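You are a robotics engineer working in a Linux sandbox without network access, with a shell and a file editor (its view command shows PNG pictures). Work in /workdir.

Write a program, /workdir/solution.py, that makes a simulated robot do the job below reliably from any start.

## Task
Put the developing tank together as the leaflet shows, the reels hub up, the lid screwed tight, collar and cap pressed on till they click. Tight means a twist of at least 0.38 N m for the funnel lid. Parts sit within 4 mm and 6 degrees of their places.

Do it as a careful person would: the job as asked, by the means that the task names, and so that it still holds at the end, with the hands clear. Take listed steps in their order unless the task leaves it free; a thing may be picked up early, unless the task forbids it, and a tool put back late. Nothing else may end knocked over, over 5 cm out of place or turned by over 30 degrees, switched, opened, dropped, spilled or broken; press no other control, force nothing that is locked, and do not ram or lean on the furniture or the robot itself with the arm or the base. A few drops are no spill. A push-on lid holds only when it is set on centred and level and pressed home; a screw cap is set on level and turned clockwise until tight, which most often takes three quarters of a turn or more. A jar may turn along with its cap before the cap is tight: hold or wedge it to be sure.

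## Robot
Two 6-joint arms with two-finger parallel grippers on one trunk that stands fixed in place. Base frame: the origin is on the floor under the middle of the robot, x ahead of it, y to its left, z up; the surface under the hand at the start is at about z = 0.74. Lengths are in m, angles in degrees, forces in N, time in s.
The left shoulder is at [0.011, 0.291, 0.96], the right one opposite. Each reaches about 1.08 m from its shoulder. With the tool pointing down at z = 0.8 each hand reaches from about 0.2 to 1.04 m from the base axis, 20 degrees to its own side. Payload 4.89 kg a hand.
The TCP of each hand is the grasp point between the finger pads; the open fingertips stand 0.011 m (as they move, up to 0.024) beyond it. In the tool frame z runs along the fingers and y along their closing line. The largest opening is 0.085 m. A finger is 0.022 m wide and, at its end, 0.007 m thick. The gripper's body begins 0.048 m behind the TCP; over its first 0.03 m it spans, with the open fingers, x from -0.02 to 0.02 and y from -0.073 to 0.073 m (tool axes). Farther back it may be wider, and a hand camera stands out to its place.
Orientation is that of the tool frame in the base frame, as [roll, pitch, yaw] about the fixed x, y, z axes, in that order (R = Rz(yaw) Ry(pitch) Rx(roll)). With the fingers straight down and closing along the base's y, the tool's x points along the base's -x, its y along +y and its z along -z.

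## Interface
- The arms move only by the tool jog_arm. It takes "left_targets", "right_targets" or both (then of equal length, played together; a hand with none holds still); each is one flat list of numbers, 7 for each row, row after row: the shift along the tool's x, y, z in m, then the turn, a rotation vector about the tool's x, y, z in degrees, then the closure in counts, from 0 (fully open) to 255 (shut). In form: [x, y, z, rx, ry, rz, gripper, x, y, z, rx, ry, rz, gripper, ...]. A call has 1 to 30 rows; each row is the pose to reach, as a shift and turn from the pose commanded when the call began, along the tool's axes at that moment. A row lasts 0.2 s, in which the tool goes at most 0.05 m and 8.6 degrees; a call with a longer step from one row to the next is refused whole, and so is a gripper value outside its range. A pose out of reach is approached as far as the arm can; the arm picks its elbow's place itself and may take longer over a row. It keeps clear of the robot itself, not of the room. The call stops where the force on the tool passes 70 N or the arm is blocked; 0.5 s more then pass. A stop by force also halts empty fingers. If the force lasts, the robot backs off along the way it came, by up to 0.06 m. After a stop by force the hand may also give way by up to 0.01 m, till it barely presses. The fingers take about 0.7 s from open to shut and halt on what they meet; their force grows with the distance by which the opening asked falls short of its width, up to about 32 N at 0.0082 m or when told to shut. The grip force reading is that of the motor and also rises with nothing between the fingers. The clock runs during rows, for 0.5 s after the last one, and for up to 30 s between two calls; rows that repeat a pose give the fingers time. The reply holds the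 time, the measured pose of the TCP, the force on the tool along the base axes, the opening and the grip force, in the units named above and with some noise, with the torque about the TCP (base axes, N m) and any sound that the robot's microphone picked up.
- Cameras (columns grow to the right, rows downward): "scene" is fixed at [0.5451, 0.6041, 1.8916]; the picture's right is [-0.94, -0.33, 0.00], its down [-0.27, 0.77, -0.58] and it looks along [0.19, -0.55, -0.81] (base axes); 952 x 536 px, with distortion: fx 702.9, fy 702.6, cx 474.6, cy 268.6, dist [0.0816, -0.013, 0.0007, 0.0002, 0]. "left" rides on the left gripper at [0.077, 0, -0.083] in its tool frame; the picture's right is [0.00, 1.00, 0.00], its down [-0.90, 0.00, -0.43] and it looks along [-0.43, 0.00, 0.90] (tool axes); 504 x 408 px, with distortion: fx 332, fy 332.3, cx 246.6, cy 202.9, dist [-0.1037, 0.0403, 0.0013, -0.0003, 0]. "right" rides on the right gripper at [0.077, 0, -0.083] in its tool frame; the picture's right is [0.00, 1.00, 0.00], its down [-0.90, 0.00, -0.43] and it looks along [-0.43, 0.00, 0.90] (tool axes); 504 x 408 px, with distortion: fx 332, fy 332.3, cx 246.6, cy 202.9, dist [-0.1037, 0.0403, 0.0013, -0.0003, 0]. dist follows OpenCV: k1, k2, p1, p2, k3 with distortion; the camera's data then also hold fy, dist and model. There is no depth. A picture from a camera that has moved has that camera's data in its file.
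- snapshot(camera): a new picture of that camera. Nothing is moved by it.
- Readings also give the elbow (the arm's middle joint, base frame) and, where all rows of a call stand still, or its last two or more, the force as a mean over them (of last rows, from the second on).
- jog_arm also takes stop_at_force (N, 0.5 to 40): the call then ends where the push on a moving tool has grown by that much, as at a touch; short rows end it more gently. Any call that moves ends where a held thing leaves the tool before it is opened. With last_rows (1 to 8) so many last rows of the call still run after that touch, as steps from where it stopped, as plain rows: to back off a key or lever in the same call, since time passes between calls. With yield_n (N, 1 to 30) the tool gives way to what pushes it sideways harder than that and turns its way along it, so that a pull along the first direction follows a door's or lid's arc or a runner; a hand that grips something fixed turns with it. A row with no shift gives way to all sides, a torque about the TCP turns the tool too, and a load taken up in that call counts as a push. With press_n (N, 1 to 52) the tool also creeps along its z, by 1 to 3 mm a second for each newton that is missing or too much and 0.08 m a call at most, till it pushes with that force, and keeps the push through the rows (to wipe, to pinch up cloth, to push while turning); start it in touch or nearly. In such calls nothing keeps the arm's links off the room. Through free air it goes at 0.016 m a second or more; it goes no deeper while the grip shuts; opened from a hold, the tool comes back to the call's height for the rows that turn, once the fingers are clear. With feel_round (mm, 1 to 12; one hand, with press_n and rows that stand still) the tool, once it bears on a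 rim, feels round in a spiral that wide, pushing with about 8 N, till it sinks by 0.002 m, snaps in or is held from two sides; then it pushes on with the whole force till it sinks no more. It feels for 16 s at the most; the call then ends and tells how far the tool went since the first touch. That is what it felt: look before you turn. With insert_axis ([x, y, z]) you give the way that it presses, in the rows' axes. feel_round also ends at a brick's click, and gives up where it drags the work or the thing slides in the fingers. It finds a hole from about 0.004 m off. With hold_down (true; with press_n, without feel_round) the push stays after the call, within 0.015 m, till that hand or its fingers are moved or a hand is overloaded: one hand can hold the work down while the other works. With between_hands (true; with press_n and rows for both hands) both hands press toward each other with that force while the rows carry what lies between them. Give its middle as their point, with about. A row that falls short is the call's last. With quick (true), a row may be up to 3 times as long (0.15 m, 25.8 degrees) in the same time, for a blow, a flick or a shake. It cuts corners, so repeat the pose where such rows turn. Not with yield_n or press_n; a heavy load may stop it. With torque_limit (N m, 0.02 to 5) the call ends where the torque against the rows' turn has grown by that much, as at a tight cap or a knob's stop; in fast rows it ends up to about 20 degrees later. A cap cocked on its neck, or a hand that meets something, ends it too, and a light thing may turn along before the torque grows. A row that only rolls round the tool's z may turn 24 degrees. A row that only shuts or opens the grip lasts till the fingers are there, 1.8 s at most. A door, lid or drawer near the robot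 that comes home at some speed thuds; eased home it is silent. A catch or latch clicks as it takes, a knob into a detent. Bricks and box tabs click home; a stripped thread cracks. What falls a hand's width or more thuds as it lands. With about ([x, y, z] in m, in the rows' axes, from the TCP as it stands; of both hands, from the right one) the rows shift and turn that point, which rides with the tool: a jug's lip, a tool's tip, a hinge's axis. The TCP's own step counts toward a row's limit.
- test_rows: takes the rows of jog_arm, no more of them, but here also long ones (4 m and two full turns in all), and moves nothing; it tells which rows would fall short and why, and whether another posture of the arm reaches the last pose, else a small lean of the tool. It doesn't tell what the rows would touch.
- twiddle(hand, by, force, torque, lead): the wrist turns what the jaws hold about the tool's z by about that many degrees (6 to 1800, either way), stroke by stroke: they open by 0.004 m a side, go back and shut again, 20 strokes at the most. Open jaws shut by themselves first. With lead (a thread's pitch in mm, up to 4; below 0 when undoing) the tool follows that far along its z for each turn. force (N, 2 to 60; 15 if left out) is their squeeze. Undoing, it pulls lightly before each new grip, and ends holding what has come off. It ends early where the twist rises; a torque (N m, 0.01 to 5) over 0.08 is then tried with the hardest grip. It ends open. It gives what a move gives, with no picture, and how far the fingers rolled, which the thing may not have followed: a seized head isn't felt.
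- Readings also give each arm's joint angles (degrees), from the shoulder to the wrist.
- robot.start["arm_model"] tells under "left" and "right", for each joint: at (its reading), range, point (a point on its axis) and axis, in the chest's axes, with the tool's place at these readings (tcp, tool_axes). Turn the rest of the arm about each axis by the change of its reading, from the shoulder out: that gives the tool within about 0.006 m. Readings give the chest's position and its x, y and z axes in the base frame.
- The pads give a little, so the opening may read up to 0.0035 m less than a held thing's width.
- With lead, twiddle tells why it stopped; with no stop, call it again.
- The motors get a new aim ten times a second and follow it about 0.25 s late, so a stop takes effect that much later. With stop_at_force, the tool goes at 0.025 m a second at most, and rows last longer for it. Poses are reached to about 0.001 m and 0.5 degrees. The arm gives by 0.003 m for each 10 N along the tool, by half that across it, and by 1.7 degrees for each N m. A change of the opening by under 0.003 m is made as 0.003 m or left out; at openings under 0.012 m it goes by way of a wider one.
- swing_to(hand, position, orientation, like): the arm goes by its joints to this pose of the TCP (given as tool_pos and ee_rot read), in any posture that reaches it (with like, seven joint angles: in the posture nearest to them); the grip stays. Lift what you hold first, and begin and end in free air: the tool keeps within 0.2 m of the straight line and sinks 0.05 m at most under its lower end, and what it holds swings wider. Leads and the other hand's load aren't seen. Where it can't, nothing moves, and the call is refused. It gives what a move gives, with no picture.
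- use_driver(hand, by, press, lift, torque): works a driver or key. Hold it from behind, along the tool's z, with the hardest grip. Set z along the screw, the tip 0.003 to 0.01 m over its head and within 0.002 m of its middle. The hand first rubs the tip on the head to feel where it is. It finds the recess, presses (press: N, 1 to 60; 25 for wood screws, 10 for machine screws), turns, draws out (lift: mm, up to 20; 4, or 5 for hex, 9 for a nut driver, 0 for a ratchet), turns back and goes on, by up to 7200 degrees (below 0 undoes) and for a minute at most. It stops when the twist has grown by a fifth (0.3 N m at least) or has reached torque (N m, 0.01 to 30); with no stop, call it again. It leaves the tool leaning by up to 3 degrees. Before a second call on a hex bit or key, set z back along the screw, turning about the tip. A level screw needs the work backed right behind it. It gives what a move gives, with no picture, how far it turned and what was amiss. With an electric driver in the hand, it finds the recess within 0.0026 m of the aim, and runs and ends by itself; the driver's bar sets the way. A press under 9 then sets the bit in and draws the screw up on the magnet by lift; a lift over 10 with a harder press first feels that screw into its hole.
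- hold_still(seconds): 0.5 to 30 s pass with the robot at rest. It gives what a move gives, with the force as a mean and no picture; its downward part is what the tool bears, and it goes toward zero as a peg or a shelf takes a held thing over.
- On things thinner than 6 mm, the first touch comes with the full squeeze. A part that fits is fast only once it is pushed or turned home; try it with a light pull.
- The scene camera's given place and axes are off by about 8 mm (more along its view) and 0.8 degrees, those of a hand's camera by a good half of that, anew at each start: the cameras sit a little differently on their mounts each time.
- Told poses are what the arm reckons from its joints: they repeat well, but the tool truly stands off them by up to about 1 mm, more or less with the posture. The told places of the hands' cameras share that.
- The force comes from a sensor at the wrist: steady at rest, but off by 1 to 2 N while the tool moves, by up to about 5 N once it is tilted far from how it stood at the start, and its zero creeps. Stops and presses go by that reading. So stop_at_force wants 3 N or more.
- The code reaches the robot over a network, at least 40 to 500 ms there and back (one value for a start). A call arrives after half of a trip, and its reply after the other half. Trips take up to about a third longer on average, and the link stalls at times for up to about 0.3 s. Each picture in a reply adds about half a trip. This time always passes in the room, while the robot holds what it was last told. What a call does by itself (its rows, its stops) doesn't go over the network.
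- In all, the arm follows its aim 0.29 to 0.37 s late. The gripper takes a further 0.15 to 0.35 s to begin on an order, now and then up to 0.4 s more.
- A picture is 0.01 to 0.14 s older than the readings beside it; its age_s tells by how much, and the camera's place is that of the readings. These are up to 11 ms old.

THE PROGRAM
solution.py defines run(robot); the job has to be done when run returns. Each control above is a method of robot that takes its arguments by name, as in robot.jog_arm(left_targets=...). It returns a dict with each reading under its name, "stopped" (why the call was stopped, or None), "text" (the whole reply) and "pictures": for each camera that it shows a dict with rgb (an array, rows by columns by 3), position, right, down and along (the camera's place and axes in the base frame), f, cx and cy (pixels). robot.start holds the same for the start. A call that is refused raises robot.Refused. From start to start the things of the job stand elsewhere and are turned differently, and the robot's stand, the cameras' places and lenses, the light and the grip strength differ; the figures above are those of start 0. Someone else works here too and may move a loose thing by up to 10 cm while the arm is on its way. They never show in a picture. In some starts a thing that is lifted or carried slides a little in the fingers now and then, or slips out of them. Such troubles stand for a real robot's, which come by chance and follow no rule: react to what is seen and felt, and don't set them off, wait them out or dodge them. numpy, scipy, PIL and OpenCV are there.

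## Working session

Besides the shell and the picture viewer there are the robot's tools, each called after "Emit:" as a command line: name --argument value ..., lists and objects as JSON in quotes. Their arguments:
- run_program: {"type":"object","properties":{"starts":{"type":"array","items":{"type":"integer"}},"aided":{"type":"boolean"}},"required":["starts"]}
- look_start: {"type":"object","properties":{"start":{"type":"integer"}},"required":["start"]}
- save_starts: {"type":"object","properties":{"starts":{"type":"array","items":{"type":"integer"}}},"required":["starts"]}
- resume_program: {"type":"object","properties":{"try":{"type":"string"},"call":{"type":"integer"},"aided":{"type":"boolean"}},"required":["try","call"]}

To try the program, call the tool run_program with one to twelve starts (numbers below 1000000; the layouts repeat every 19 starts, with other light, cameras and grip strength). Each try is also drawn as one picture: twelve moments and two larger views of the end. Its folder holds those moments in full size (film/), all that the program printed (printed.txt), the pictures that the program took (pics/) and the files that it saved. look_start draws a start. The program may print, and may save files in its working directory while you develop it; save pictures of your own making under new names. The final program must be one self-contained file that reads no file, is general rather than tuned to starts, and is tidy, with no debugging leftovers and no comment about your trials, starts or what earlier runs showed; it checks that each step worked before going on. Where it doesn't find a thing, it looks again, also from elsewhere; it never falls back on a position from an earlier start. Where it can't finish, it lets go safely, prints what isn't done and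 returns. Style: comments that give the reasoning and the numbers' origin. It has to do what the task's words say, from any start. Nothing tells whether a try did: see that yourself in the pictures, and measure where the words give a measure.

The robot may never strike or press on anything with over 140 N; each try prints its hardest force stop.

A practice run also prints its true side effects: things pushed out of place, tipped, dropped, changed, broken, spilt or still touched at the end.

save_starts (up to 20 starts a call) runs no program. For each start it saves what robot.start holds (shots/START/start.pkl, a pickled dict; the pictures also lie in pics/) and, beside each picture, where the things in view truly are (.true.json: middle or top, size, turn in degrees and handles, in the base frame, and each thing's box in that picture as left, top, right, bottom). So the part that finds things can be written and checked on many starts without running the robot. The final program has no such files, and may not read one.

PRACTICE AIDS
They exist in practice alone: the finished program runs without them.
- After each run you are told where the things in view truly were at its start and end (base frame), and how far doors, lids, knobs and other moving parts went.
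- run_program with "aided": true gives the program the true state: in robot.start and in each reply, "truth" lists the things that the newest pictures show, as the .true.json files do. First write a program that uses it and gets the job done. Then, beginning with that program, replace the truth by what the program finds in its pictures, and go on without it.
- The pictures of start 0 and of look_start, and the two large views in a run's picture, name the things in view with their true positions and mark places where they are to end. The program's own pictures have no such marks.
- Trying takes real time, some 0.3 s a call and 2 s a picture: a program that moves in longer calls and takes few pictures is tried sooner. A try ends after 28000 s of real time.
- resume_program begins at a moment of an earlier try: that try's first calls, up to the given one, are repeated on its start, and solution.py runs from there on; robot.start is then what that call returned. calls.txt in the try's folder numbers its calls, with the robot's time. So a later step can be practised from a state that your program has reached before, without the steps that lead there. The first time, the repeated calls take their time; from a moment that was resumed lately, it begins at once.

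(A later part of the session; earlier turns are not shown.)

View /workdir/v/a.png

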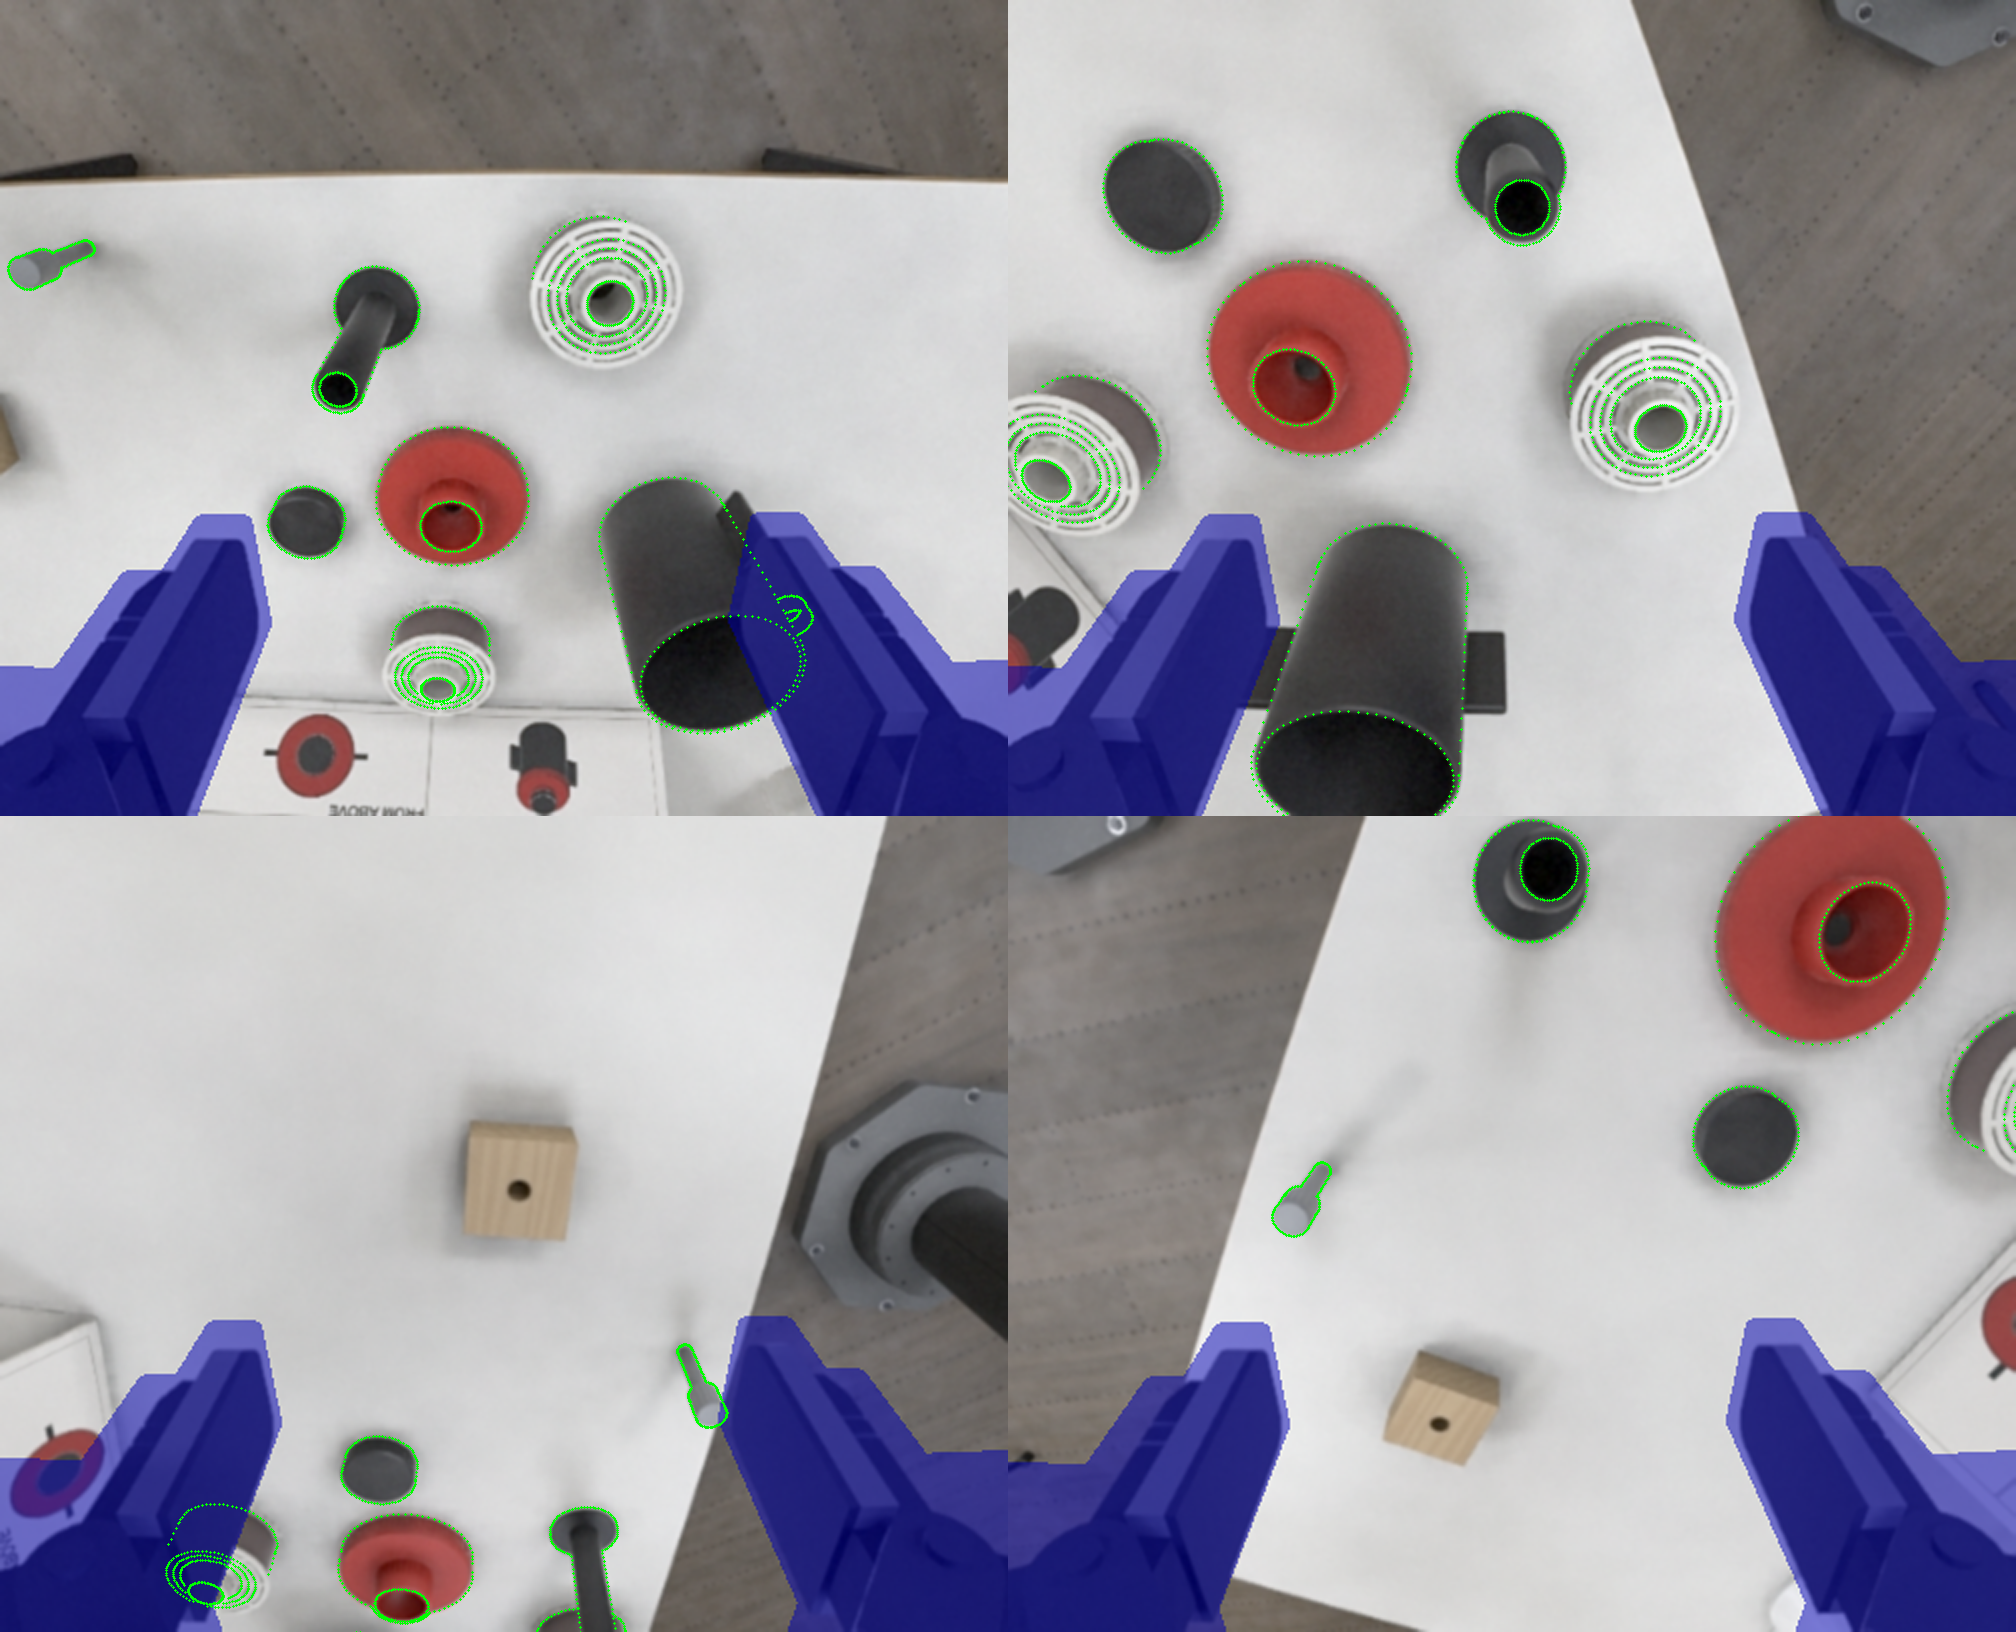

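```bash
cd /workdir; ls; ls dev runs; cat dev/p1_arm.py; cat dev/dbg.py
```

```text
dev
geo.py
mont.py
pics
runs
shots
solution.py
start0
t1.py
v
vis.py
dev:
dbg.py
e10.py
e2.py
e3.py
e4.py
e5.py
e6.py
e7.py
e8.py
e9.py
lib0.py
p1_arm.py
p2_see.py

runs:
002_start0
003_start10
004_start8
005_start8
006_start8
007_start8
008_start8
009_start8
010_start8
011_start0
011_start12
011_start15
011_start17
011_start18
011_start4
import cv2
import numpy as np
from scipy.optimize import least_squares
from scipy.spatial.transform import Rotation

TABLE = 0.74
UP = np.array([0.0, 0.0, 1.0])
FULL_OPEN = 0.0853


def unit(v):
    return v / np.maximum(np.linalg.norm(v, axis=-1, keepdims=True), 1e-12)


def turn(rotvec):
    return Rotation.from_rotvec(rotvec).as_matrix()


def tool_axes(yaw, pitch):
    """Tool frame with a level closing line.  At yaw 0, pitch 0 the fingers point down and the
    camera looks ahead; a positive pitch swings the fingers towards where the camera looks."""
    cy, sy = np.cos(np.radians(yaw)), np.sin(np.radians(yaw))
    cp, sp = np.cos(np.radians(pitch)), np.sin(np.radians(pitch))
    return np.array([[-cy * cp, -sy, cy * sp], [-sy * cp, cy, sy * sp], [-sp, 0.0, -cp]])


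def pose(p, yaw, pitch=0.0):
    return np.array([p[0], p[1], p[2], yaw, pitch], float)


def tip_length(opening):
    """How far the fingertips stand beyond the TCP: they swing on 57 mm links, from 11 mm when
    open to 24 mm when shut."""
    return 0.0113 + 0.057 * (np.cos(np.arcsin(opening / 0.114 - 0.087)) - 0.75)


class Arm:
    """One arm: its readings, its reach and its moves."""

    def __init__(self, robot, side):
        self.robot, self.side = robot, side
        self.sign = 1.0 if side == "left" else -1.0
        model = robot.start["arm_model"][side]
        point = np.array(model["point"]) + robot.start["chest position"]
        across = np.array(model["axis"][1])
        self.base = point[0]
        flat = point - np.outer((point - self.base) @ across, across)
        self.upper, self.fore = np.linalg.norm(flat[3] - flat[1]), np.linalg.norm(flat[4] - flat[3])
        self.offset = abs((point[5] - self.base) @ across)
        tcp = np.array(model["tcp"]) + robot.start["chest position"]
        self.hand = (tcp - point[5]) @ model["tool_axes"][2]
        self.wrist = np.linalg.norm(np.cross(tcp - point[5], model["tool_axes"][2]))
        self.closure = 0
        self.heard = ""
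        self.take(robot.start)

    def take(self, reply):
        """Keep this arm's readings of a reply."""
        side = self.side
        self.p = np.array(reply[side + "_tool_pos"])
        self.R = Rotation.from_euler("xyz", reply[side + "_ee_rot"], degrees=True).as_matrix()
        self.force = np.array(reply[side + "_ft_force"])
        self.torque = np.array(reply[side + "_torque"])
        self.opening = reply[side + "_opening"]
        self.stopped = reply["stopped"]
        self.heard += str(reply.get("heard", ""))
        # The yaw is kept unwrapped, on the same side of the wrist's end stops as the last joint.
        yaw = np.degrees(np.arctan2(-self.R[0, 1], self.R[1, 1]))
        joints = reply[side + "_joint angles"]
        about = self.sign * (joints[6] - joints[0])
        yaw += 360 * np.round((about - yaw) / 360)
        self.pose = pose(self.p, yaw, np.degrees(np.arctan2(-self.R[2, 0], -self.R[2, 2])))

    def links(self, q):
        """Where the arm's joints lie at a pose: (elbow, forearm's end, wrist 1, wrist 2), the
        share of the arm's full stretch that it takes, and the last joint's angle."""
        R = tool_axes(q[3], q[4])
        wrist2 = q[:3] - self.hand * R[:, 2]
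        d = wrist2 - self.base
        plane = np.arctan2(d[1], d[0]) + self.sign * np.arcsin(self.offset / np.hypot(d[0], d[1]))
        out = np.array([np.cos(plane), np.sin(plane), 0.0])
        across = np.array([-out[1], out[0], 0.0])
        fifth = unit(np.cross(R[:, 2], across))
        wrist1 = wrist2 - self.wrist * fifth
        end = wrist1 + self.sign * self.offset * across
        span = np.linalg.norm(end - self.base)
        along = (end - self.base) / span
        a = (span ** 2 + self.upper ** 2 - self.fore ** 2) / (2 * span)
        elbow = self.base + a * along + np.sqrt(max(self.upper ** 2 - a * a, 0)) * np.cross(along, across)
        roll = np.degrees(np.arctan2(-fifth @ R[:, 1], -fifth @ R[:, 0]))
        roll += 360 * np.round((q[3] - np.degrees(plane) - roll) / 360)
        return np.array([elbow, end, wrist1, wrist2]), span / (self.upper + self.fore), roll

    def reaches(self, q):
        """At 99.2 % of the full stretch the elbow is still bent by 14 degrees; the last joint
        ends at 175 degrees."""
        _, stretch, roll = self.links(q)
        return stretch <= 0.992 and abs(roll) <= 170

    def jog(self, rows, **options):
        """Rows of (shift, turn in degrees) in the tool's axes, with the present closure."""
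        flat = [float(v) for row in rows for v in (*row, self.closure)]
        self.take(self.robot.jog_arm(**{self.side + "_targets": flat}, **options))
        log(self, options)
        return not self.stopped

    def follow(self, path, step=0.04, **options):
        """Go through these poses; False if the move was stopped.  The rows count from the
        measured pose, so no error is carried from one move to the next."""
        dense, last = [], self.pose
        for q in path:
            d = q - last
            count = int(np.ceil(max(np.linalg.norm(d[:3]) / step, np.hypot(d[3], d[4]) / 7.5, 1e-6)))
            dense += [last + d * i / count for i in range(1, count + 1)]
            last = q
        for start in range(0, len(dense), 29):
            rows = [np.r_[self.R.T @ (q[:3] - self.p),
                          Rotation.from_matrix(self.R.T @ tool_axes(q[3], q[4])).as_rotvec(degrees=True)]
                    for q in dense[start:start + 29]]
            if not self.jog(rows, **options):
                return False
        return True

    def settle(self, q):
        """Go to a near pose and trim what the joints' friction leaves (up to 1 mm)."""
        for _ in range(4):
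            if not self.follow([q], step=0.02):
                return False
            if np.linalg.norm(self.p - q[:3]) < 0.0004:
                break
        return True

    def grip(self, opening):
        """Set the fingers' opening; 0 shuts them with the full force."""
        self.closure = int(np.clip(round(255 * (1 - opening / FULL_OPEN)), 0, 255))
        self.jog([np.zeros(6)])

    def picture(self):
        return self.robot.snapshot(camera=self.side)["pictures"][self.side]

np.set_printoptions(precision=4, suppress=True, linewidth=200)
def log(a, o):
    print('   ', a.side[0], a.pose.round(4), 'F', a.force, 'T', a.torque, 'op', a.opening, o or '', (a.stopped or '')[:110], a.heard)
```

```bash
cd /workdir; cat dev/p2_see.py; cat vis.py; cat t1.py; cat mont.py
```

```text
# ------------------------------------------------------------------------------ the parts

class Shape:
    """A part as a stack of tubes (outer radius, inner radius, foot, top) on one axis.
    colour names the picture channel in which it stands out from the table; rings are further
    round edges (radius, height, channel, +1 if the channel is higher inside, -1 if outside,
    0 for a thin line)."""

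    def __init__(self, tubes, colour, rings=(), outline=None):
        self.tubes = np.array(tubes, float)
        self.colour, self.rings = colour, rings
        self.outline = self.tubes if outline is None else np.array(outline, float)
        self.radius, self.height = self.tubes[:, 0].max(), self.tubes[:, 3].max()


SHAPES = {
    "tank": Shape([(0.052, 0.0492, 0, 0.146), (0.052, 0, 0, 0.004)], "dark",
                  [(0.0492, 0.146, "deep", 1)]),
    "column": Shape([(0.028, 0, 0, 0.004), (0.0125, 0, 0, 0.134)], "dark",
                    [(0.009, 0.134, "deep", 1)]),
    "reel": Shape([(0.046, 0.0135, 0, 0.003), (0.042, 0.0135, 0, 0.042), (0.046, 0.0135, 0.039, 0.042),
                   (0.017, 0.0135, 0, 0.054)], "dark",
                  [(0.0135, 0.054, "dark", 1)] + [(r, 0.0425, "dark", 0) for r in (0.0245, 0.030, 0.0355)],
                  outline=[(0.042, 0, 0.003, 0.039)]),
    "collar": Shape([(0.018, 0.0128, 0, 0.0125)], "yellow"),
    "lid": Shape([(0.0565, 0, 0, 0.016), (0.024, 0, 0, 0.044)], "red", [(0.0215, 0.044, "dark", 1)]),
    "rod": Shape([(0.005, 0, 0, 0.046), (0.0095, 0, 0.046, 0.066)], "grey"),
    "cap": Shape([(0.028, 0, 0, 0.0155)], "dark"),
}


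class Part:
    """Where a part is believed to be: the middle of its foot, and its axis."""

    def __init__(self, kind, p, axis=UP):
        self.kind, self.shape = kind, SHAPES[kind]
        self.p, self.axis = np.array(p, float), np.array(axis, float)

    def frame(self):
        x = unit(np.cross([0.0, 1.0, 0.0] if abs(self.axis[1]) < 0.9 else UP, self.axis))
        return np.column_stack([x, np.cross(self.axis, x), self.axis])

    def blocks(self, points, eye, first=1e-4, shrink=0.0003):
        """Which sight lines from the points to the eye pass through this part.  With first
        below 0 the lines go on behind the points."""
        F = self.frame()
        a, d = (points - self.p) @ F, (eye - points) @ F
        dz = np.where(np.abs(d[:, 2]) < 1e-9, 1e-9, d[:, 2])
        nearest = -(a[:, :2] * d[:, :2]).sum(1) / np.maximum((d[:, :2] ** 2).sum(1), 1e-12)
        hit = np.zeros(len(points), bool)
        for outer, inner, foot, top in self.shape.tubes:
            t = np.sort([(foot + shrink - a[:, 2]) / dz, (top - shrink - a[:, 2]) / dz], axis=0)
            t0, t1 = np.maximum(t[0], first), np.minimum(t[1], 1.0)
            r0, r1, least = (np.linalg.norm(a[:, :2] + d[:, :2] * s[:, None], axis=1)
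                             for s in (t0, t1, np.clip(nearest, t0, t1)))
            hit |= (t0 < t1) & (least < outer - shrink) & (np.maximum(r0, r1) > inner + shrink * (inner > 0))
        return hit


# ---------------------------------------------------------------------------- the pictures

CAMERA_AT = np.array([0.077, 0.0, -0.083])


def finger_boxes(opening):
    """Boxes (half width in x, from y, to y, from z, to z) round one finger's pad, its carrier and
    its links, in the tool's axes."""
    y, tip = opening / 2, tip_length(opening)
    return [(0.011, y, y + 0.0075, tip - 0.038, tip),
            (0.009, y, y + 0.015, tip - 0.045, tip - 0.012),
            (0.019, y - 0.002, y + 0.022, tip - 0.075, tip - 0.040),
            (0.019, y + 0.004, y + 0.045, tip - 0.085, tip - 0.050)]


class View:
    """A hand camera's picture.  mount is that camera's correction (turn, shift in its own axes),
    shared by all its views and refined in place."""

    def __init__(self, picture, tool_p, tool_R, opening, mount):
        self.mount, self.opening = mount, opening
        self.tool_p, self.tool_R = tool_p.copy(), tool_R.copy()
        self.told_R = Rotation.from_matrix(np.column_stack([picture[k] for k in ("right", "down", "along")])).as_matrix()
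        self.told_p = tool_p + tool_R @ CAMERA_AT
        self.focal = np.array([picture["f"], picture.get("fy", picture["f"])])
        self.middle = np.array([picture["cx"], picture["cy"]])
        self.dist = np.array(picture.get("dist", np.zeros(5)), float)
        rgb = cv2.GaussianBlur(picture["rgb"].astype(np.float32), (0, 0), 0.7)
        self.size = np.array(rgb.shape[1::-1])
        # The table is the brightest large thing in every view: it serves as the white card.
        grey = rgb.mean(2)
        rgb /= np.median(rgb[grey >= np.percentile(grey, 75)], axis=0)
        self.rgb, grey = rgb, rgb.mean(2)
        red, green, blue = np.moveaxis(rgb, 2, 0)
        slits = cv2.morphologyEx(grey, cv2.MORPH_BLACKHAT, np.ones((5, 5), np.uint8))
        # Each channel is scaled so that a clear edge in it is a step of about 1 or more.
        self.channels = {"dark": -grey / 0.25, "deep": -np.log(grey + 0.03) / 0.4,
                         "red": (red - green) / 0.2, "yellow": (green - blue) / 0.2,
                         "grey": (blue - 2 * red) / 0.15,
                         "slits": cv2.GaussianBlur(slits, (0, 0), 1.5) / 0.04}
        self.free = self.unmasked()

    def camera(self, mount=None):
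        mount = self.mount if mount is None else mount
        return self.told_p + self.told_R @ mount[3:], self.told_R @ turn(mount[:3])

    def project(self, points, mount=None):
        eye, R = self.camera(mount)
        c = (points - eye) @ R
        x, y = np.moveaxis(c[..., :2] / np.maximum(c[..., 2:], 1e-3), -1, 0)
        k1, k2, p1, p2, k3 = self.dist
        rr = np.minimum(x * x + y * y, 2.0)
        k = 1 + rr * (k1 + rr * (k2 + rr * k3))
        return self.middle + self.focal * np.stack([x * k + 2 * p1 * x * y + p2 * (rr + 2 * x * x),
                                                    y * k + 2 * p2 * x * y + p1 * (rr + 2 * y * y)], -1)

    def paint(self, mask, points, value):
        hull = cv2.convexHull(np.clip(self.project(points), -3000, 3000).astype(np.int32))
        cv2.fillConvexPoly(mask, hull, value)

    def unmasked(self):
        """1 where the hand's own fingers don't stand in the picture.  The margin allows for the
        camera's mount: 20 pixels before it is calibrated, 3 after."""
        mask = np.ones(self.size[::-1], np.uint8)
        for half, y0, y1, z0, z1 in finger_boxes(self.opening):
            for side in (1, -1):
                box = np.array([(x, side * y, z) for x in (-half, half) for y in (y0, y1) for z in (z0, z1)])
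                self.paint(mask, self.tool_p + box @ self.tool_R.T, 0)
        margin = 3 if self.mount.any() else 20
        return cv2.erode(mask, cv2.getStructuringElement(cv2.MORPH_ELLIPSE, (2 * margin + 1,) * 2)).astype(np.float32)

    def cover(self, part):
        """Take a part that is accounted for out of the picture."""
        ring = np.linspace(0, 2 * np.pi, 24, endpoint=False)
        for outer, _, foot, top in part.shape.tubes:
            local = [((outer + 0.003) * np.cos(a), (outer + 0.003) * np.sin(a), z) for a in ring for z in (foot, top)]
            self.paint(self.free, part.p + np.array(local) @ part.frame().T, 0)


def sample(image, uv):
    """Values of an image at any array of pixel places; 0 outside it."""
    flat = uv.reshape(-1, uv.shape[-2], 2).astype(np.float32)
    return cv2.remap(image, flat, None, cv2.INTER_LINEAR).reshape(uv.shape[:-1])


class Edges:
    """The points of a part's outline and rings that a view can show, with their pixels and the
    outward normals in the picture."""

    def __init__(self, part, view, others=(), count=72, rings=None, outline=True):
        eye, F, shape = view.camera()[0], part.frame(), part.shape
        angle = (np.arange(count) + 0.5) * 2 * np.pi / count
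        out = np.column_stack([np.cos(angle), np.sin(angle), np.zeros(count)])
        along = np.cross(UP, out)
        rows = []       # points, tangents, outward, channel, sign, whether an outline
        for outer, inner, foot, top in shape.outline if outline else ():
            for z in (foot, top):
                rows.append((outer * out + z * UP, along, out, shape.colour, 1, True))
                if inner:
                    rows.append((inner * out + z * UP, along, out, shape.colour, -1, True))
            e = (eye - part.p) @ F
            if np.hypot(e[0], e[1]) > outer:
                lean = np.hypot(e[0], e[1]) / np.linalg.norm(e)
                n = int(np.clip(count * lean * (top - foot) / (2 * np.pi * shape.radius), 1, count / 2))
                for a in np.arctan2(e[1], e[0]) + np.array([1, -1]) * np.arccos(outer / np.hypot(e[0], e[1])):
                    side = np.tile([np.cos(a), np.sin(a), 0.0], (n, 1))
                    heights = foot + (top - foot) * (np.arange(n) + 0.5) / n
                    rows.append((outer * side + np.outer(heights, UP), np.tile(UP, (n, 1)), side, shape.colour, 1, True))
        for radius, z, channel, sign in shape.rings if rings is None else rings:
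            rows.append((radius * out + z * UP, along, out, channel, sign, False))
        local, tangent, outward = (np.concatenate([r[i] for r in rows]) for i in range(3))
        channel, sign, rim = (np.concatenate([[r[i]] * len(r[0]) for r in rows]) for i in range(3, 6))
        points = part.p + local @ F.T
        keep = ~part.blocks(points, eye)
        if shape.outline is shape.tubes:
            keep &= ~(rim & part.blocks(points, eye, first=-2.0))
        self.total = max(keep.sum(), 1)
        for other in others:
            keep &= ~other.blocks(points, eye)
        points = points[keep]
        self.local, self.channel, self.sign = local[keep], channel[keep], sign[keep]
        self.uv = view.project(points)
        t = unit(view.project(points + 1e-4 * tangent[keep] @ F.T) - self.uv)
        normal = np.column_stack([t[:, 1], -t[:, 0]])
        away = view.project(points + 1e-4 * outward[keep] @ F.T) - self.uv
        self.normal = normal * np.where((normal * away).sum(1) < 0, -1, 1)[:, None]
        self.per_metre = view.focal[0] / np.linalg.norm(eye - part.p - part.axis * shape.height / 2)

    def response(self, view, uv, width):
        """How clearly each edge shows at the pixels uv (..., points, 2), judged from the picture
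        width pixels to either side, and whether the picture shows these places at all."""
        value = np.zeros(uv.shape[:-1], np.float32)
        for name in np.unique(self.channel):
            image = view.channels[name]
            edge, line = (self.channel == name) & (self.sign != 0), (self.channel == name) & (self.sign == 0)
            if edge.any():
                at, step = uv[..., edge, :], width * self.normal[edge]
                value[..., edge] = self.sign[edge] * (sample(image, at - step) - sample(image, at + step))
            if line.any():
                # The reels' slits are 1.5 mm wide.
                at, step = uv[..., line, :], max(1.5, 0.0018 * self.per_metre) * self.normal[line]
                value[..., line] = 2 * sample(image, at) - sample(image, at - step) - sample(image, at + step)
        inside = ((uv >= width + 2) & (uv < view.size - width - 3)).all(-1)
        return value, inside & (sample(view.free, uv) > 0.99)


class Sighting:
    """A part's edges as found in one view.  The model is first slid over the picture by up to
    `slide` pixels; then each point takes the best edge within `window` pixels along its normal."""

    def __init__(self, part, view, others=(), slide=0, window=3.0, **features):
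        self.part, self.view = part, view
        edges = Edges(part, view, others, **features)
        uv = edges.uv
        self.shown = self.share = 0.0
        self.local, self.uv, self.normal = np.zeros((0, 3)), np.zeros((0, 2)), np.zeros((0, 2))
        if len(uv) < 8:
            return
        if slide:
            pace = max(1.0, slide / 20)
            shifts = np.mgrid[-slide:slide + 0.1:pace, -slide:slide + 0.1:pace].reshape(2, -1).T
            value, valid = edges.response(view, uv + shifts[:, None], max(1.5, pace))
            uv = uv + shifts[np.argmax((np.tanh(value) * valid).sum(1))]
        steps = np.arange(-window - 0.5, window + 0.6, 0.5)
        value, valid = edges.response(view, uv + steps[:, None, None] * edges.normal, 1.0)
        valid = valid.all(0)
        best, each = np.argmax(value[1:-1], axis=0) + 1, np.arange(len(uv))
        before, peak, after = value[best - 1, each], value[best, each], value[best + 1, each]
        found = valid & (peak > 0.3) & (peak >= before) & (peak >= after)
        offset = steps[best] + 0.25 * (before - after) / np.minimum(before - 2 * peak + after, -1e-6)
        self.local, self.normal = edges.local[found], edges.normal[found]
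        self.uv = (uv + offset[:, None] * edges.normal)[found]
        self.shown = valid.sum() / edges.total
        self.share = found.sum() / max(valid.sum(), 1)

    def misses(self, part=None, mount=None):
        """Pixels by which the found edges lie off the model."""
        part = part or self.part
        return ((self.view.project(part.p + self.local @ part.frame().T, mount) - self.uv) * self.normal).sum(1)

    def quality(self):
        """The share of the visible edges that were found within a pixel of the model."""
        return self.share * np.mean(np.abs(self.misses()) < 1.0) if len(self.uv) else 0.0
import pickle, json, numpy as np, cv2
exec(open('/workdir/dev/p1_arm.py').read()); exec(open('/workdir/dev/p2_see.py').read())
np.set_printoptions(precision=4,suppress=True,linewidth=200)
def truthparts(s):
    t={}
    for c in ('scene','left','right'):
        for x in json.load(open(f'/workdir/shots/{s%19}/pics/000_{c}.true.json'))['things']: t[(x['name'],tuple(x['centre']))]=x
    return [Part(x['name'].split()[-1],[*x['centre'][:2],TABLE]) for x in t.values() if x['name'].split()[-1] in SHAPES and 'leaflet' not in x['name']]
def draw(view,parts,sights=(),scale=2,gamma=.7):
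    im=(np.clip(view.rgb*.8,0,1)**gamma*255).astype(np.uint8); im=np.where(view.free[...,None]>0,im,im//2+np.array([0,0,90],np.uint8))
    im=cv2.resize(im,None,fx=scale,fy=scale,interpolation=cv2.INTER_CUBIC)
    for p in parts:
        e=Edges(p,view,[o for o in parts if o is not p])
        for u in e.uv: cv2.circle(im,tuple(np.clip(np.round((u+.5)*scale-.5),-9999,9999).astype(int)),1,(0,255,0),-1)
    for s in sights:
        if s.view is view:
            for u in s.uv: cv2.circle(im,tuple(np.round((u+.5)*scale-.5).astype(int)),1,(255,0,255),-1)
    return im
def save(ims,cols=2,f='/workdir/v/a.png'):
    h=max(i.shape[0] for i in ims); w=max(i.shape[1] for i in ims)
    W=np.zeros((h*((len(ims)+cols-1)//cols),w*cols,3),np.uint8)
    for k,i in enumerate(ims): W[k//cols*h:k//cols*h+i.shape[0],k%cols*w:k%cols*w+i.shape[1]]=i
    cv2.imwrite(f,W[...,::-1])
def loadviews(f):
    mounts={'left':np.zeros(6),'right':np.zeros(6)}
    vs=[]
    for v in pickle.load(open(f,'rb')):
        w=View(v['pic'],v['p'],v['R'],v['opening'],mounts[v['side']]); w.side=v['side']; w.truth=v.get('truth'); w.pic=v['pic']; vs.append(w)
    return vs,mounts
from vis import *
import sys
def bundle(sights,parts,mounts,perview=False):
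    sides=list(mounts); views=list({id(s.view):s.view for s in sights}.values())
    x0=np.r_[np.concatenate([mounts[k] for k in sides]),np.concatenate([p.p[:2] for p in parts])]
    def res(x):
        for i,k in enumerate(sides): mounts[k][:]=x[6*i:6*i+6]
        for i,p in enumerate(parts): p.p[:2]=x[12+2*i:14+2*i]
        return np.concatenate([s.misses() for s in sights]+[x[:12]/np.tile([.01]*3+[.005]*3,2)])
    r=least_squares(res,x0,loss='soft_l1',f_scale=.5,x_scale=1e-3); res(r.x); return r
if __name__=='__main__':
  for mode in (0,1):
    for s in (0,4,12,15,17,18):
        vs,mounts=loadviews(f'runs/011_start{s}/views.pkl'); parts=truthparts(s); T=np.array([p.p for p in parts])
        if mode:
            for v in vs: v.told_p=v.pic['position']
        for slide in (10,0,0):
            S=[Sighting(p,v,[o for o in parts if o is not p],slide=slide,window=2) for v in vs for p in parts]
            S=[x for x in S if x.shown>.4 and x.share>.5]
            r=bundle(S,parts,mounts)
            for v in vs: v.free=v.unmasked()
        print(s,len(S),'mad',np.median(np.abs(r.fun)).round(3),[np.r_[np.degrees(m[:3]),m[3:]*1e3].round(2) for m in mounts.values()])
        print('    ',((np.array([p.p for p in parts])-T)[:,:2]*1e3).round(1).tolist())
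        if s==17 and not mode:
            save([draw(vs[i],parts) for i in (2,3,5,7)])
            print({k:np.round([x.quality() for x in S if x.part.kind==k],2) for k in SHAPES})
import sys,glob
from PIL import Image, ImageDraw
def mont(fs,out='v/a.png',cols=3,scale=1.25,gamma=1.0):
    ims=[Image.open(f).convert('RGB') for f in fs]
    w,h=int(504*scale),int(408*scale)
    W=Image.new('RGB',(w*cols,h*((len(ims)+cols-1)//cols)))
    for k,(im,f) in enumerate(zip(ims,fs)):
        if gamma!=1: im=im.point(lambda v:int(255*(v/255)**gamma))
        s=min(w/im.width,h/im.height)
        im=im.resize((int(im.width*s),int(im.height*s)),Image.LANCZOS)
        ImageDraw.Draw(im).text((4,4),f.split('/')[-1],fill=(255,255,0))
        W.paste(im,((k%cols)*w,(k//cols)*h))
    W.save(out)
if __name__=='__main__':
    import argparse
    a=argparse.ArgumentParser(); a.add_argument('fs',nargs='+'); a.add_argument('-c',type=int,default=3); a.add_argument('-s',type=float,default=1.25); a.add_argument('-g',type=float,default=1.0); a.add_argument('-o',default='v/a.png')
    a=a.parse_args(); mont(a.fs,a.o,a.c,a.s,a.g)
```

```bash
cd /workdir; cat solution.py | tail -50; cat dev/lib0.py; cat dev/e10.py; ls runs/010_start8 runs/010_start8/pics runs/003_start10/pics runs/004_start8/pics runs/005_start8/pics runs/006_start8/pics runs/007_start8/pics runs/009_start8/pics | tr '\n' ' '; cat geo.py
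```

```text
        dense, last = [], self.pose
        for q in path:
            d = q - last
            count = int(np.ceil(max(np.linalg.norm(d[:3]) / step, np.hypot(d[3], d[4]) / 7.5, 1e-6)))
            dense += [last + d * i / count for i in range(1, count + 1)]
            last = q
        for start in range(0, len(dense), 29):
            rows = [np.r_[self.R.T @ (q[:3] - self.p),
                          Rotation.from_matrix(self.R.T @ tool_axes(q[3], q[4])).as_rotvec(degrees=True)]
                    for q in dense[start:start + 29]]
            if not self.jog(rows, **options):
                return False
        return True

    def settle(self, q):
        """Go to a near pose and trim what the joints' friction leaves (up to 1 mm)."""
        for _ in range(4):
            if not self.follow([q], step=0.02):
                return False
            if np.linalg.norm(self.p - q[:3]) < 0.0004:
                break
        return True

    def grip(self, opening):
        """Set the fingers' opening; 0 shuts them with the full force."""
        self.closure = int(np.clip(round(255 * (1 - opening / FULL_OPEN)), 0, 255))
        self.jog([np.zeros(6)])

    def picture(self):
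        return self.robot.snapshot(camera=self.side)["pictures"][self.side]

np.set_printoptions(precision=4, suppress=True, linewidth=200)
def log(a, o):
    print('   ', a.side[0], a.pose.round(4), 'F', a.force, 'T', a.torque, 'op', a.opening, o or '', (a.stopped or '')[:110], a.heard)
import pickle
def run(robot):
    arms=[Arm(robot,'left'),Arm(robot,'right')]
    print([(a.base,a.upper,a.fore,a.offset,a.hand,a.wrist) for a in arms])
    for a in arms: a.follow([pose((.55,a.sign*.55,1.1),0)])
    out=[]
    for a in arms:
        s=a.sign
        for x,y,z,yaw in ((.68,.45,1.09,0),(.84,.36,1.03,-95),(.68,.10,1.09,0),(.76,.06,1.02,65)):
            q=pose((x,s*y,z),s*yaw)
            print(a.links(q)[1:], a.reaches(q))
            a.follow([q]); a.settle(q)
            r=robot.snapshot(camera=a.side)
            out.append(dict(side=a.side,pic=r['pictures'][a.side],p=a.p,R=a.R,opening=a.opening,truth=r.get('truth')))
        a.follow([pose((.55,a.sign*.55,1.1),0)])
    pickle.dump(out,open('views.pkl','wb'))
import numpy as np, cv2, json, pickle
from scipy.spatial.transform import Rotation as Rot
np.set_printoptions(precision=4,suppress=True,linewidth=200)
DOWN = np.diag([-1., 1., -1.])
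CAM_AT = np.array([0.077, 0, -0.083]); CAM_ALONG=np.array([-0.43,0,0.903])
def Rz(a): return Rot.from_euler('z', a, degrees=True).as_matrix()
def Ry(a): return Rot.from_euler('y', a, degrees=True).as_matrix()
def Rx(a): return Rot.from_euler('x', a, degrees=True).as_matrix()
def ori(heading, tilt, roll=0): return Rz(heading)@Ry(-tilt)@DOWN@Rz(roll)

class Arm:
    def __init__(s, robot, side):
        s.robot, s.side, s.grip = robot, side, 0
        s.read(robot.start); s.p, s.R = s.mp.copy(), s.mR.copy()
        if s.r[side+'_finger_force']>3: s.grip=255
        else: s.grip=int(np.clip(round((0.0853-s.r[side+'_opening'])/0.0853*255),0,255))
    def read(s, r):
        s.r = r
        s.mp = np.array(r[s.side+'_tool_pos']); s.mR = Rot.from_euler('xyz', r[s.side+'_ee_rot'], degrees=True).as_matrix()
    def move(s, p=None, R=None, grip=None, step=0.04, turn=8, hold=0, **kw):
        p=s.p if p is None else np.array(p,float)
        R = s.R if R is None else R
        if grip is not None: s.grip=grip
        d = s.R.T@(p-s.p); w = Rot.from_matrix(s.R.T@R).as_rotvec(degrees=True)
        n = max(1,int(np.ceil(max(np.linalg.norm(d)/step, np.linalg.norm(w)/turn))))
        if n+hold>30:
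            s.move(s.p+(p-s.p)/2, s.R@Rot.from_rotvec(w/2,degrees=True).as_matrix(),step=step,turn=turn,**kw)
            if s.r['stopped']: return s.r
            return s.move(p,R,step=step,turn=turn,hold=hold,**kw)
        rows=[]
        for i in list(range(1,n+1))+[n]*hold: rows += [*(d*i/n), *(w*i/n), s.grip]
        r = s.robot.jog_arm(**{s.side+'_targets':[float(x) for x in rows]}, **kw)
        s.read(r); s.p, s.R = p, R
        if r['stopped'] or np.linalg.norm(s.mp-p)>0.004: s.p, s.R = s.mp.copy(), s.mR.copy()
        std={'stopped','text','time_s','truth','pictures','chest position','chest axes'}
        extra={k:v for k,v in r.items() if k not in std and not k.startswith(('left','right','stopped'))}
        print(r['time_s'],s.side,'->',p.round(4),'got',s.mp,r[s.side+'_ee_rot'],'F',r[s.side+'_ft_force'],'T',r[s.side+'_torque'],'op',r[s.side+'_opening'],r[s.side+'_finger_force'],'el',r[s.side+'_joint angles'][3],(r['stopped'] or '')[:90],extra or '')
        return r
    def look(s, target, dist, R):
        p = np.array(target)-dist*(R@CAM_ALONG)-R@CAM_AT
        s.move(p,R,hold=1)
        return s.snap()
    def snap(s):
        return s.robot.snapshot(camera=s.side)
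def truth(r,name):
    return [t for t in r['truth'] if t['name']==name] if isinstance(r['truth'],list) else r['truth']
def cnt(w): return int(np.clip(round((0.0853-w)/0.0853*255),0,255))
def show(r,*names):
    for t in r['truth']:
        if any(n in t['name'] for n in names): print('   T',t['name'],t['centre'],'yaw',t['yaw'],'tilt',t['tilt'],t['foot_top_z'])
def rows(arm, rws, **kw):
    flat=[]
    for x in rws: flat+=[float(v) for v in x]+[arm.grip]
    r=arm.robot.jog_arm(**{arm.side+'_targets':flat},**kw); arm.read(r); arm.p,arm.R=arm.mp.copy(),arm.mR.copy(); s=arm.side
    print(r['time_s'],s,arm.mp,r[s+'_ee_rot'],'F',r[s+'_ft_force'],'T',r[s+'_torque'],'op',r[s+'_opening'],'j6',r[s+'_joint angles'][6],[l for l in r['text'].split('\n') if not l.startswith(('left','right','chest','time'))])
    return r
import pickle
def run(robot):
    arms=[Arm(robot,'left'),Arm(robot,'right')]
    print([(a.base,a.upper,a.fore,a.offset,a.hand,a.wrist) for a in arms])
    for a in arms: a.follow([pose((.55,a.sign*.55,1.1),0)])
    out=[]
    for a in arms:
        s=a.sign
        for x,y,z,yaw in ((.68,.45,1.09,0),(.84,.36,1.03,-95),(.68,.10,1.09,0),(.76,.06,1.02,65)):
            q=pose((x,s*y,z),s*yaw)
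            print(a.links(q)[1:], a.reaches(q))
            a.follow([q]); a.settle(q)
            r=robot.snapshot(camera=a.side)
            out.append(dict(side=a.side,pic=r['pictures'][a.side],p=a.p,R=a.R,opening=a.opening,truth=r.get('truth')))
        a.follow([pose((.55,a.sign*.55,1.1),0)])
    pickle.dump(out,open('views.pkl','wb'))
runs/003_start10/pics: 000_left.json 000_left.png 000_right.json 000_right.png 000_scene.json 000_scene.png 002_left.json 002_left.png 005_left.json 005_left.png 008_left.json 008_left.png 012_left.json 012_left.png 014_left.json 014_left.png 018_right.json 018_right.png 021_right.json 021_right.png 023_right.json 023_right.png 027_right.json 027_right.png 030_right.json 030_right.png 034_right.json 034_right.png  runs/004_start8/pics: 000_left.json 000_left.png 000_right.json 000_right.png 000_scene.json 000_scene.png 005_left.json 005_left.png 010_left.json 010_left.png 015_left.json 015_left.png 020_left.json 020_left.png 025_left.json 025_left.png 032_left.json 032_left.png 036_left.json 036_left.png 040_left.json 040_left.png 044_left.json 044_left.png 047_left.json 047_left.png  runs/005_start8/pics: 052_left.json 052_left.png 057_left.json 057_left.png 061_left.json 061_left.png 065_left.json 065_left.png 069_left.json 069_left.png 071_left.json 071_left.png 076_left.json 076_left.png 081_left.json 081_left.png 085_left.json 085_left.png 089_left.json 089_left.png 092_left.json 092_left.png 094_left.json 094_left.png 099_left.json 099_left.png 104_left.json 104_left.png 108_left.json 108_left.png 110_left.json 110_left.png  runs/006_start8/pics: 113_left.json 113_left.png 115_left.json 115_left.png 118_left.json 118_left.png 120_left.json 120_left.png 122_left.json 122_left.png 125_left.json 125_left.png 128_left.json 128_left.png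 133_right.json 133_right.png 140_right.json 140_right.png 143_right.json 143_right.png 146_right.json 146_right.png  runs/007_start8/pics: 152_right.json 152_right.png 154_right.json 154_right.png 157_right.json 157_right.png 159_right.json 159_right.png 161_right.json 161_right.png 163_right.json 163_right.png 165_right.json 165_right.png 168_right.json 168_right.png 170_right.json 170_right.png 172_right.json 172_right.png 174_right.json 174_right.png 177_right.json 177_right.png 179_right.json 179_right.png 181_right.json 181_right.png 183_right.json 183_right.png 185_right.json 185_right.png  runs/009_start8/pics: 183_right.json 183_right.png 185_right.json 185_right.png 187_right.json 187_right.png 189_right.json 189_right.png 191_right.json 191_right.png 194_right.json 194_right.png 196_right.json 196_right.png 198_right.json 198_right.png 200_right.json 200_right.png 202_right.json 202_right.png 204_right.json 204_right.png 207_right.json 207_right.png 209_right.json 209_right.png 211_right.json 211_right.png 213_right.json 213_right.png 215_right.json 215_right.png  runs/010_start8: calls.txt film film.png pics printed.txt solution.py  runs/010_start8/pics: 226_right.json 226_right.png 229_right.json 229_right.png 234_right.json 234_right.png 236_right.json 236_right.png 238_right.json 238_right.png 241_right.json 241_right.png 243_right.json 243_right.png 247_right.json 247_right.png 251_right.json 251_right.png 253_right.json 253_right.png 255_right.json 255_right.png 258_right.json 258_right.png 260_right.json 260_right.png 262_right.json 262_right.png 264_right.json 264_right.png 266_right.json 266_right.png 271_right.json 271_right.png 277_right.json 277_right.png import numpy as np, cv2, json
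def camK(c):
    return np.array([[c['f'],0,c['cx']],[0,c.get('fy',c['f']),c['cy']],[0,0,1.]]), np.array(c.get('dist',[0]*5),float)
def camR(c):
    return np.array([c['right'],c['down'],c['along']],float)
def project(c,P):
    K,d=camK(c); Q=(np.atleast_2d(P)-np.array(c['position']))@camR(c).T
    return cv2.projectPoints(Q.reshape(-1,1,3),np.zeros(3),np.zeros(3),K,d)[0].reshape(-1,2)
def rays(c,uv):
    K,d=camK(c); n=cv2.undistortPoints(np.array(uv,float).reshape(-1,1,2),K,d).reshape(-1,2)
    return np.c_[n,np.ones(len(n))]@camR(c)
def onplane(c,uv,z):
    r=rays(c,uv); p=np.array(c['position']); return p+r*((z-p[2])/r[:,2])[:,None]
```

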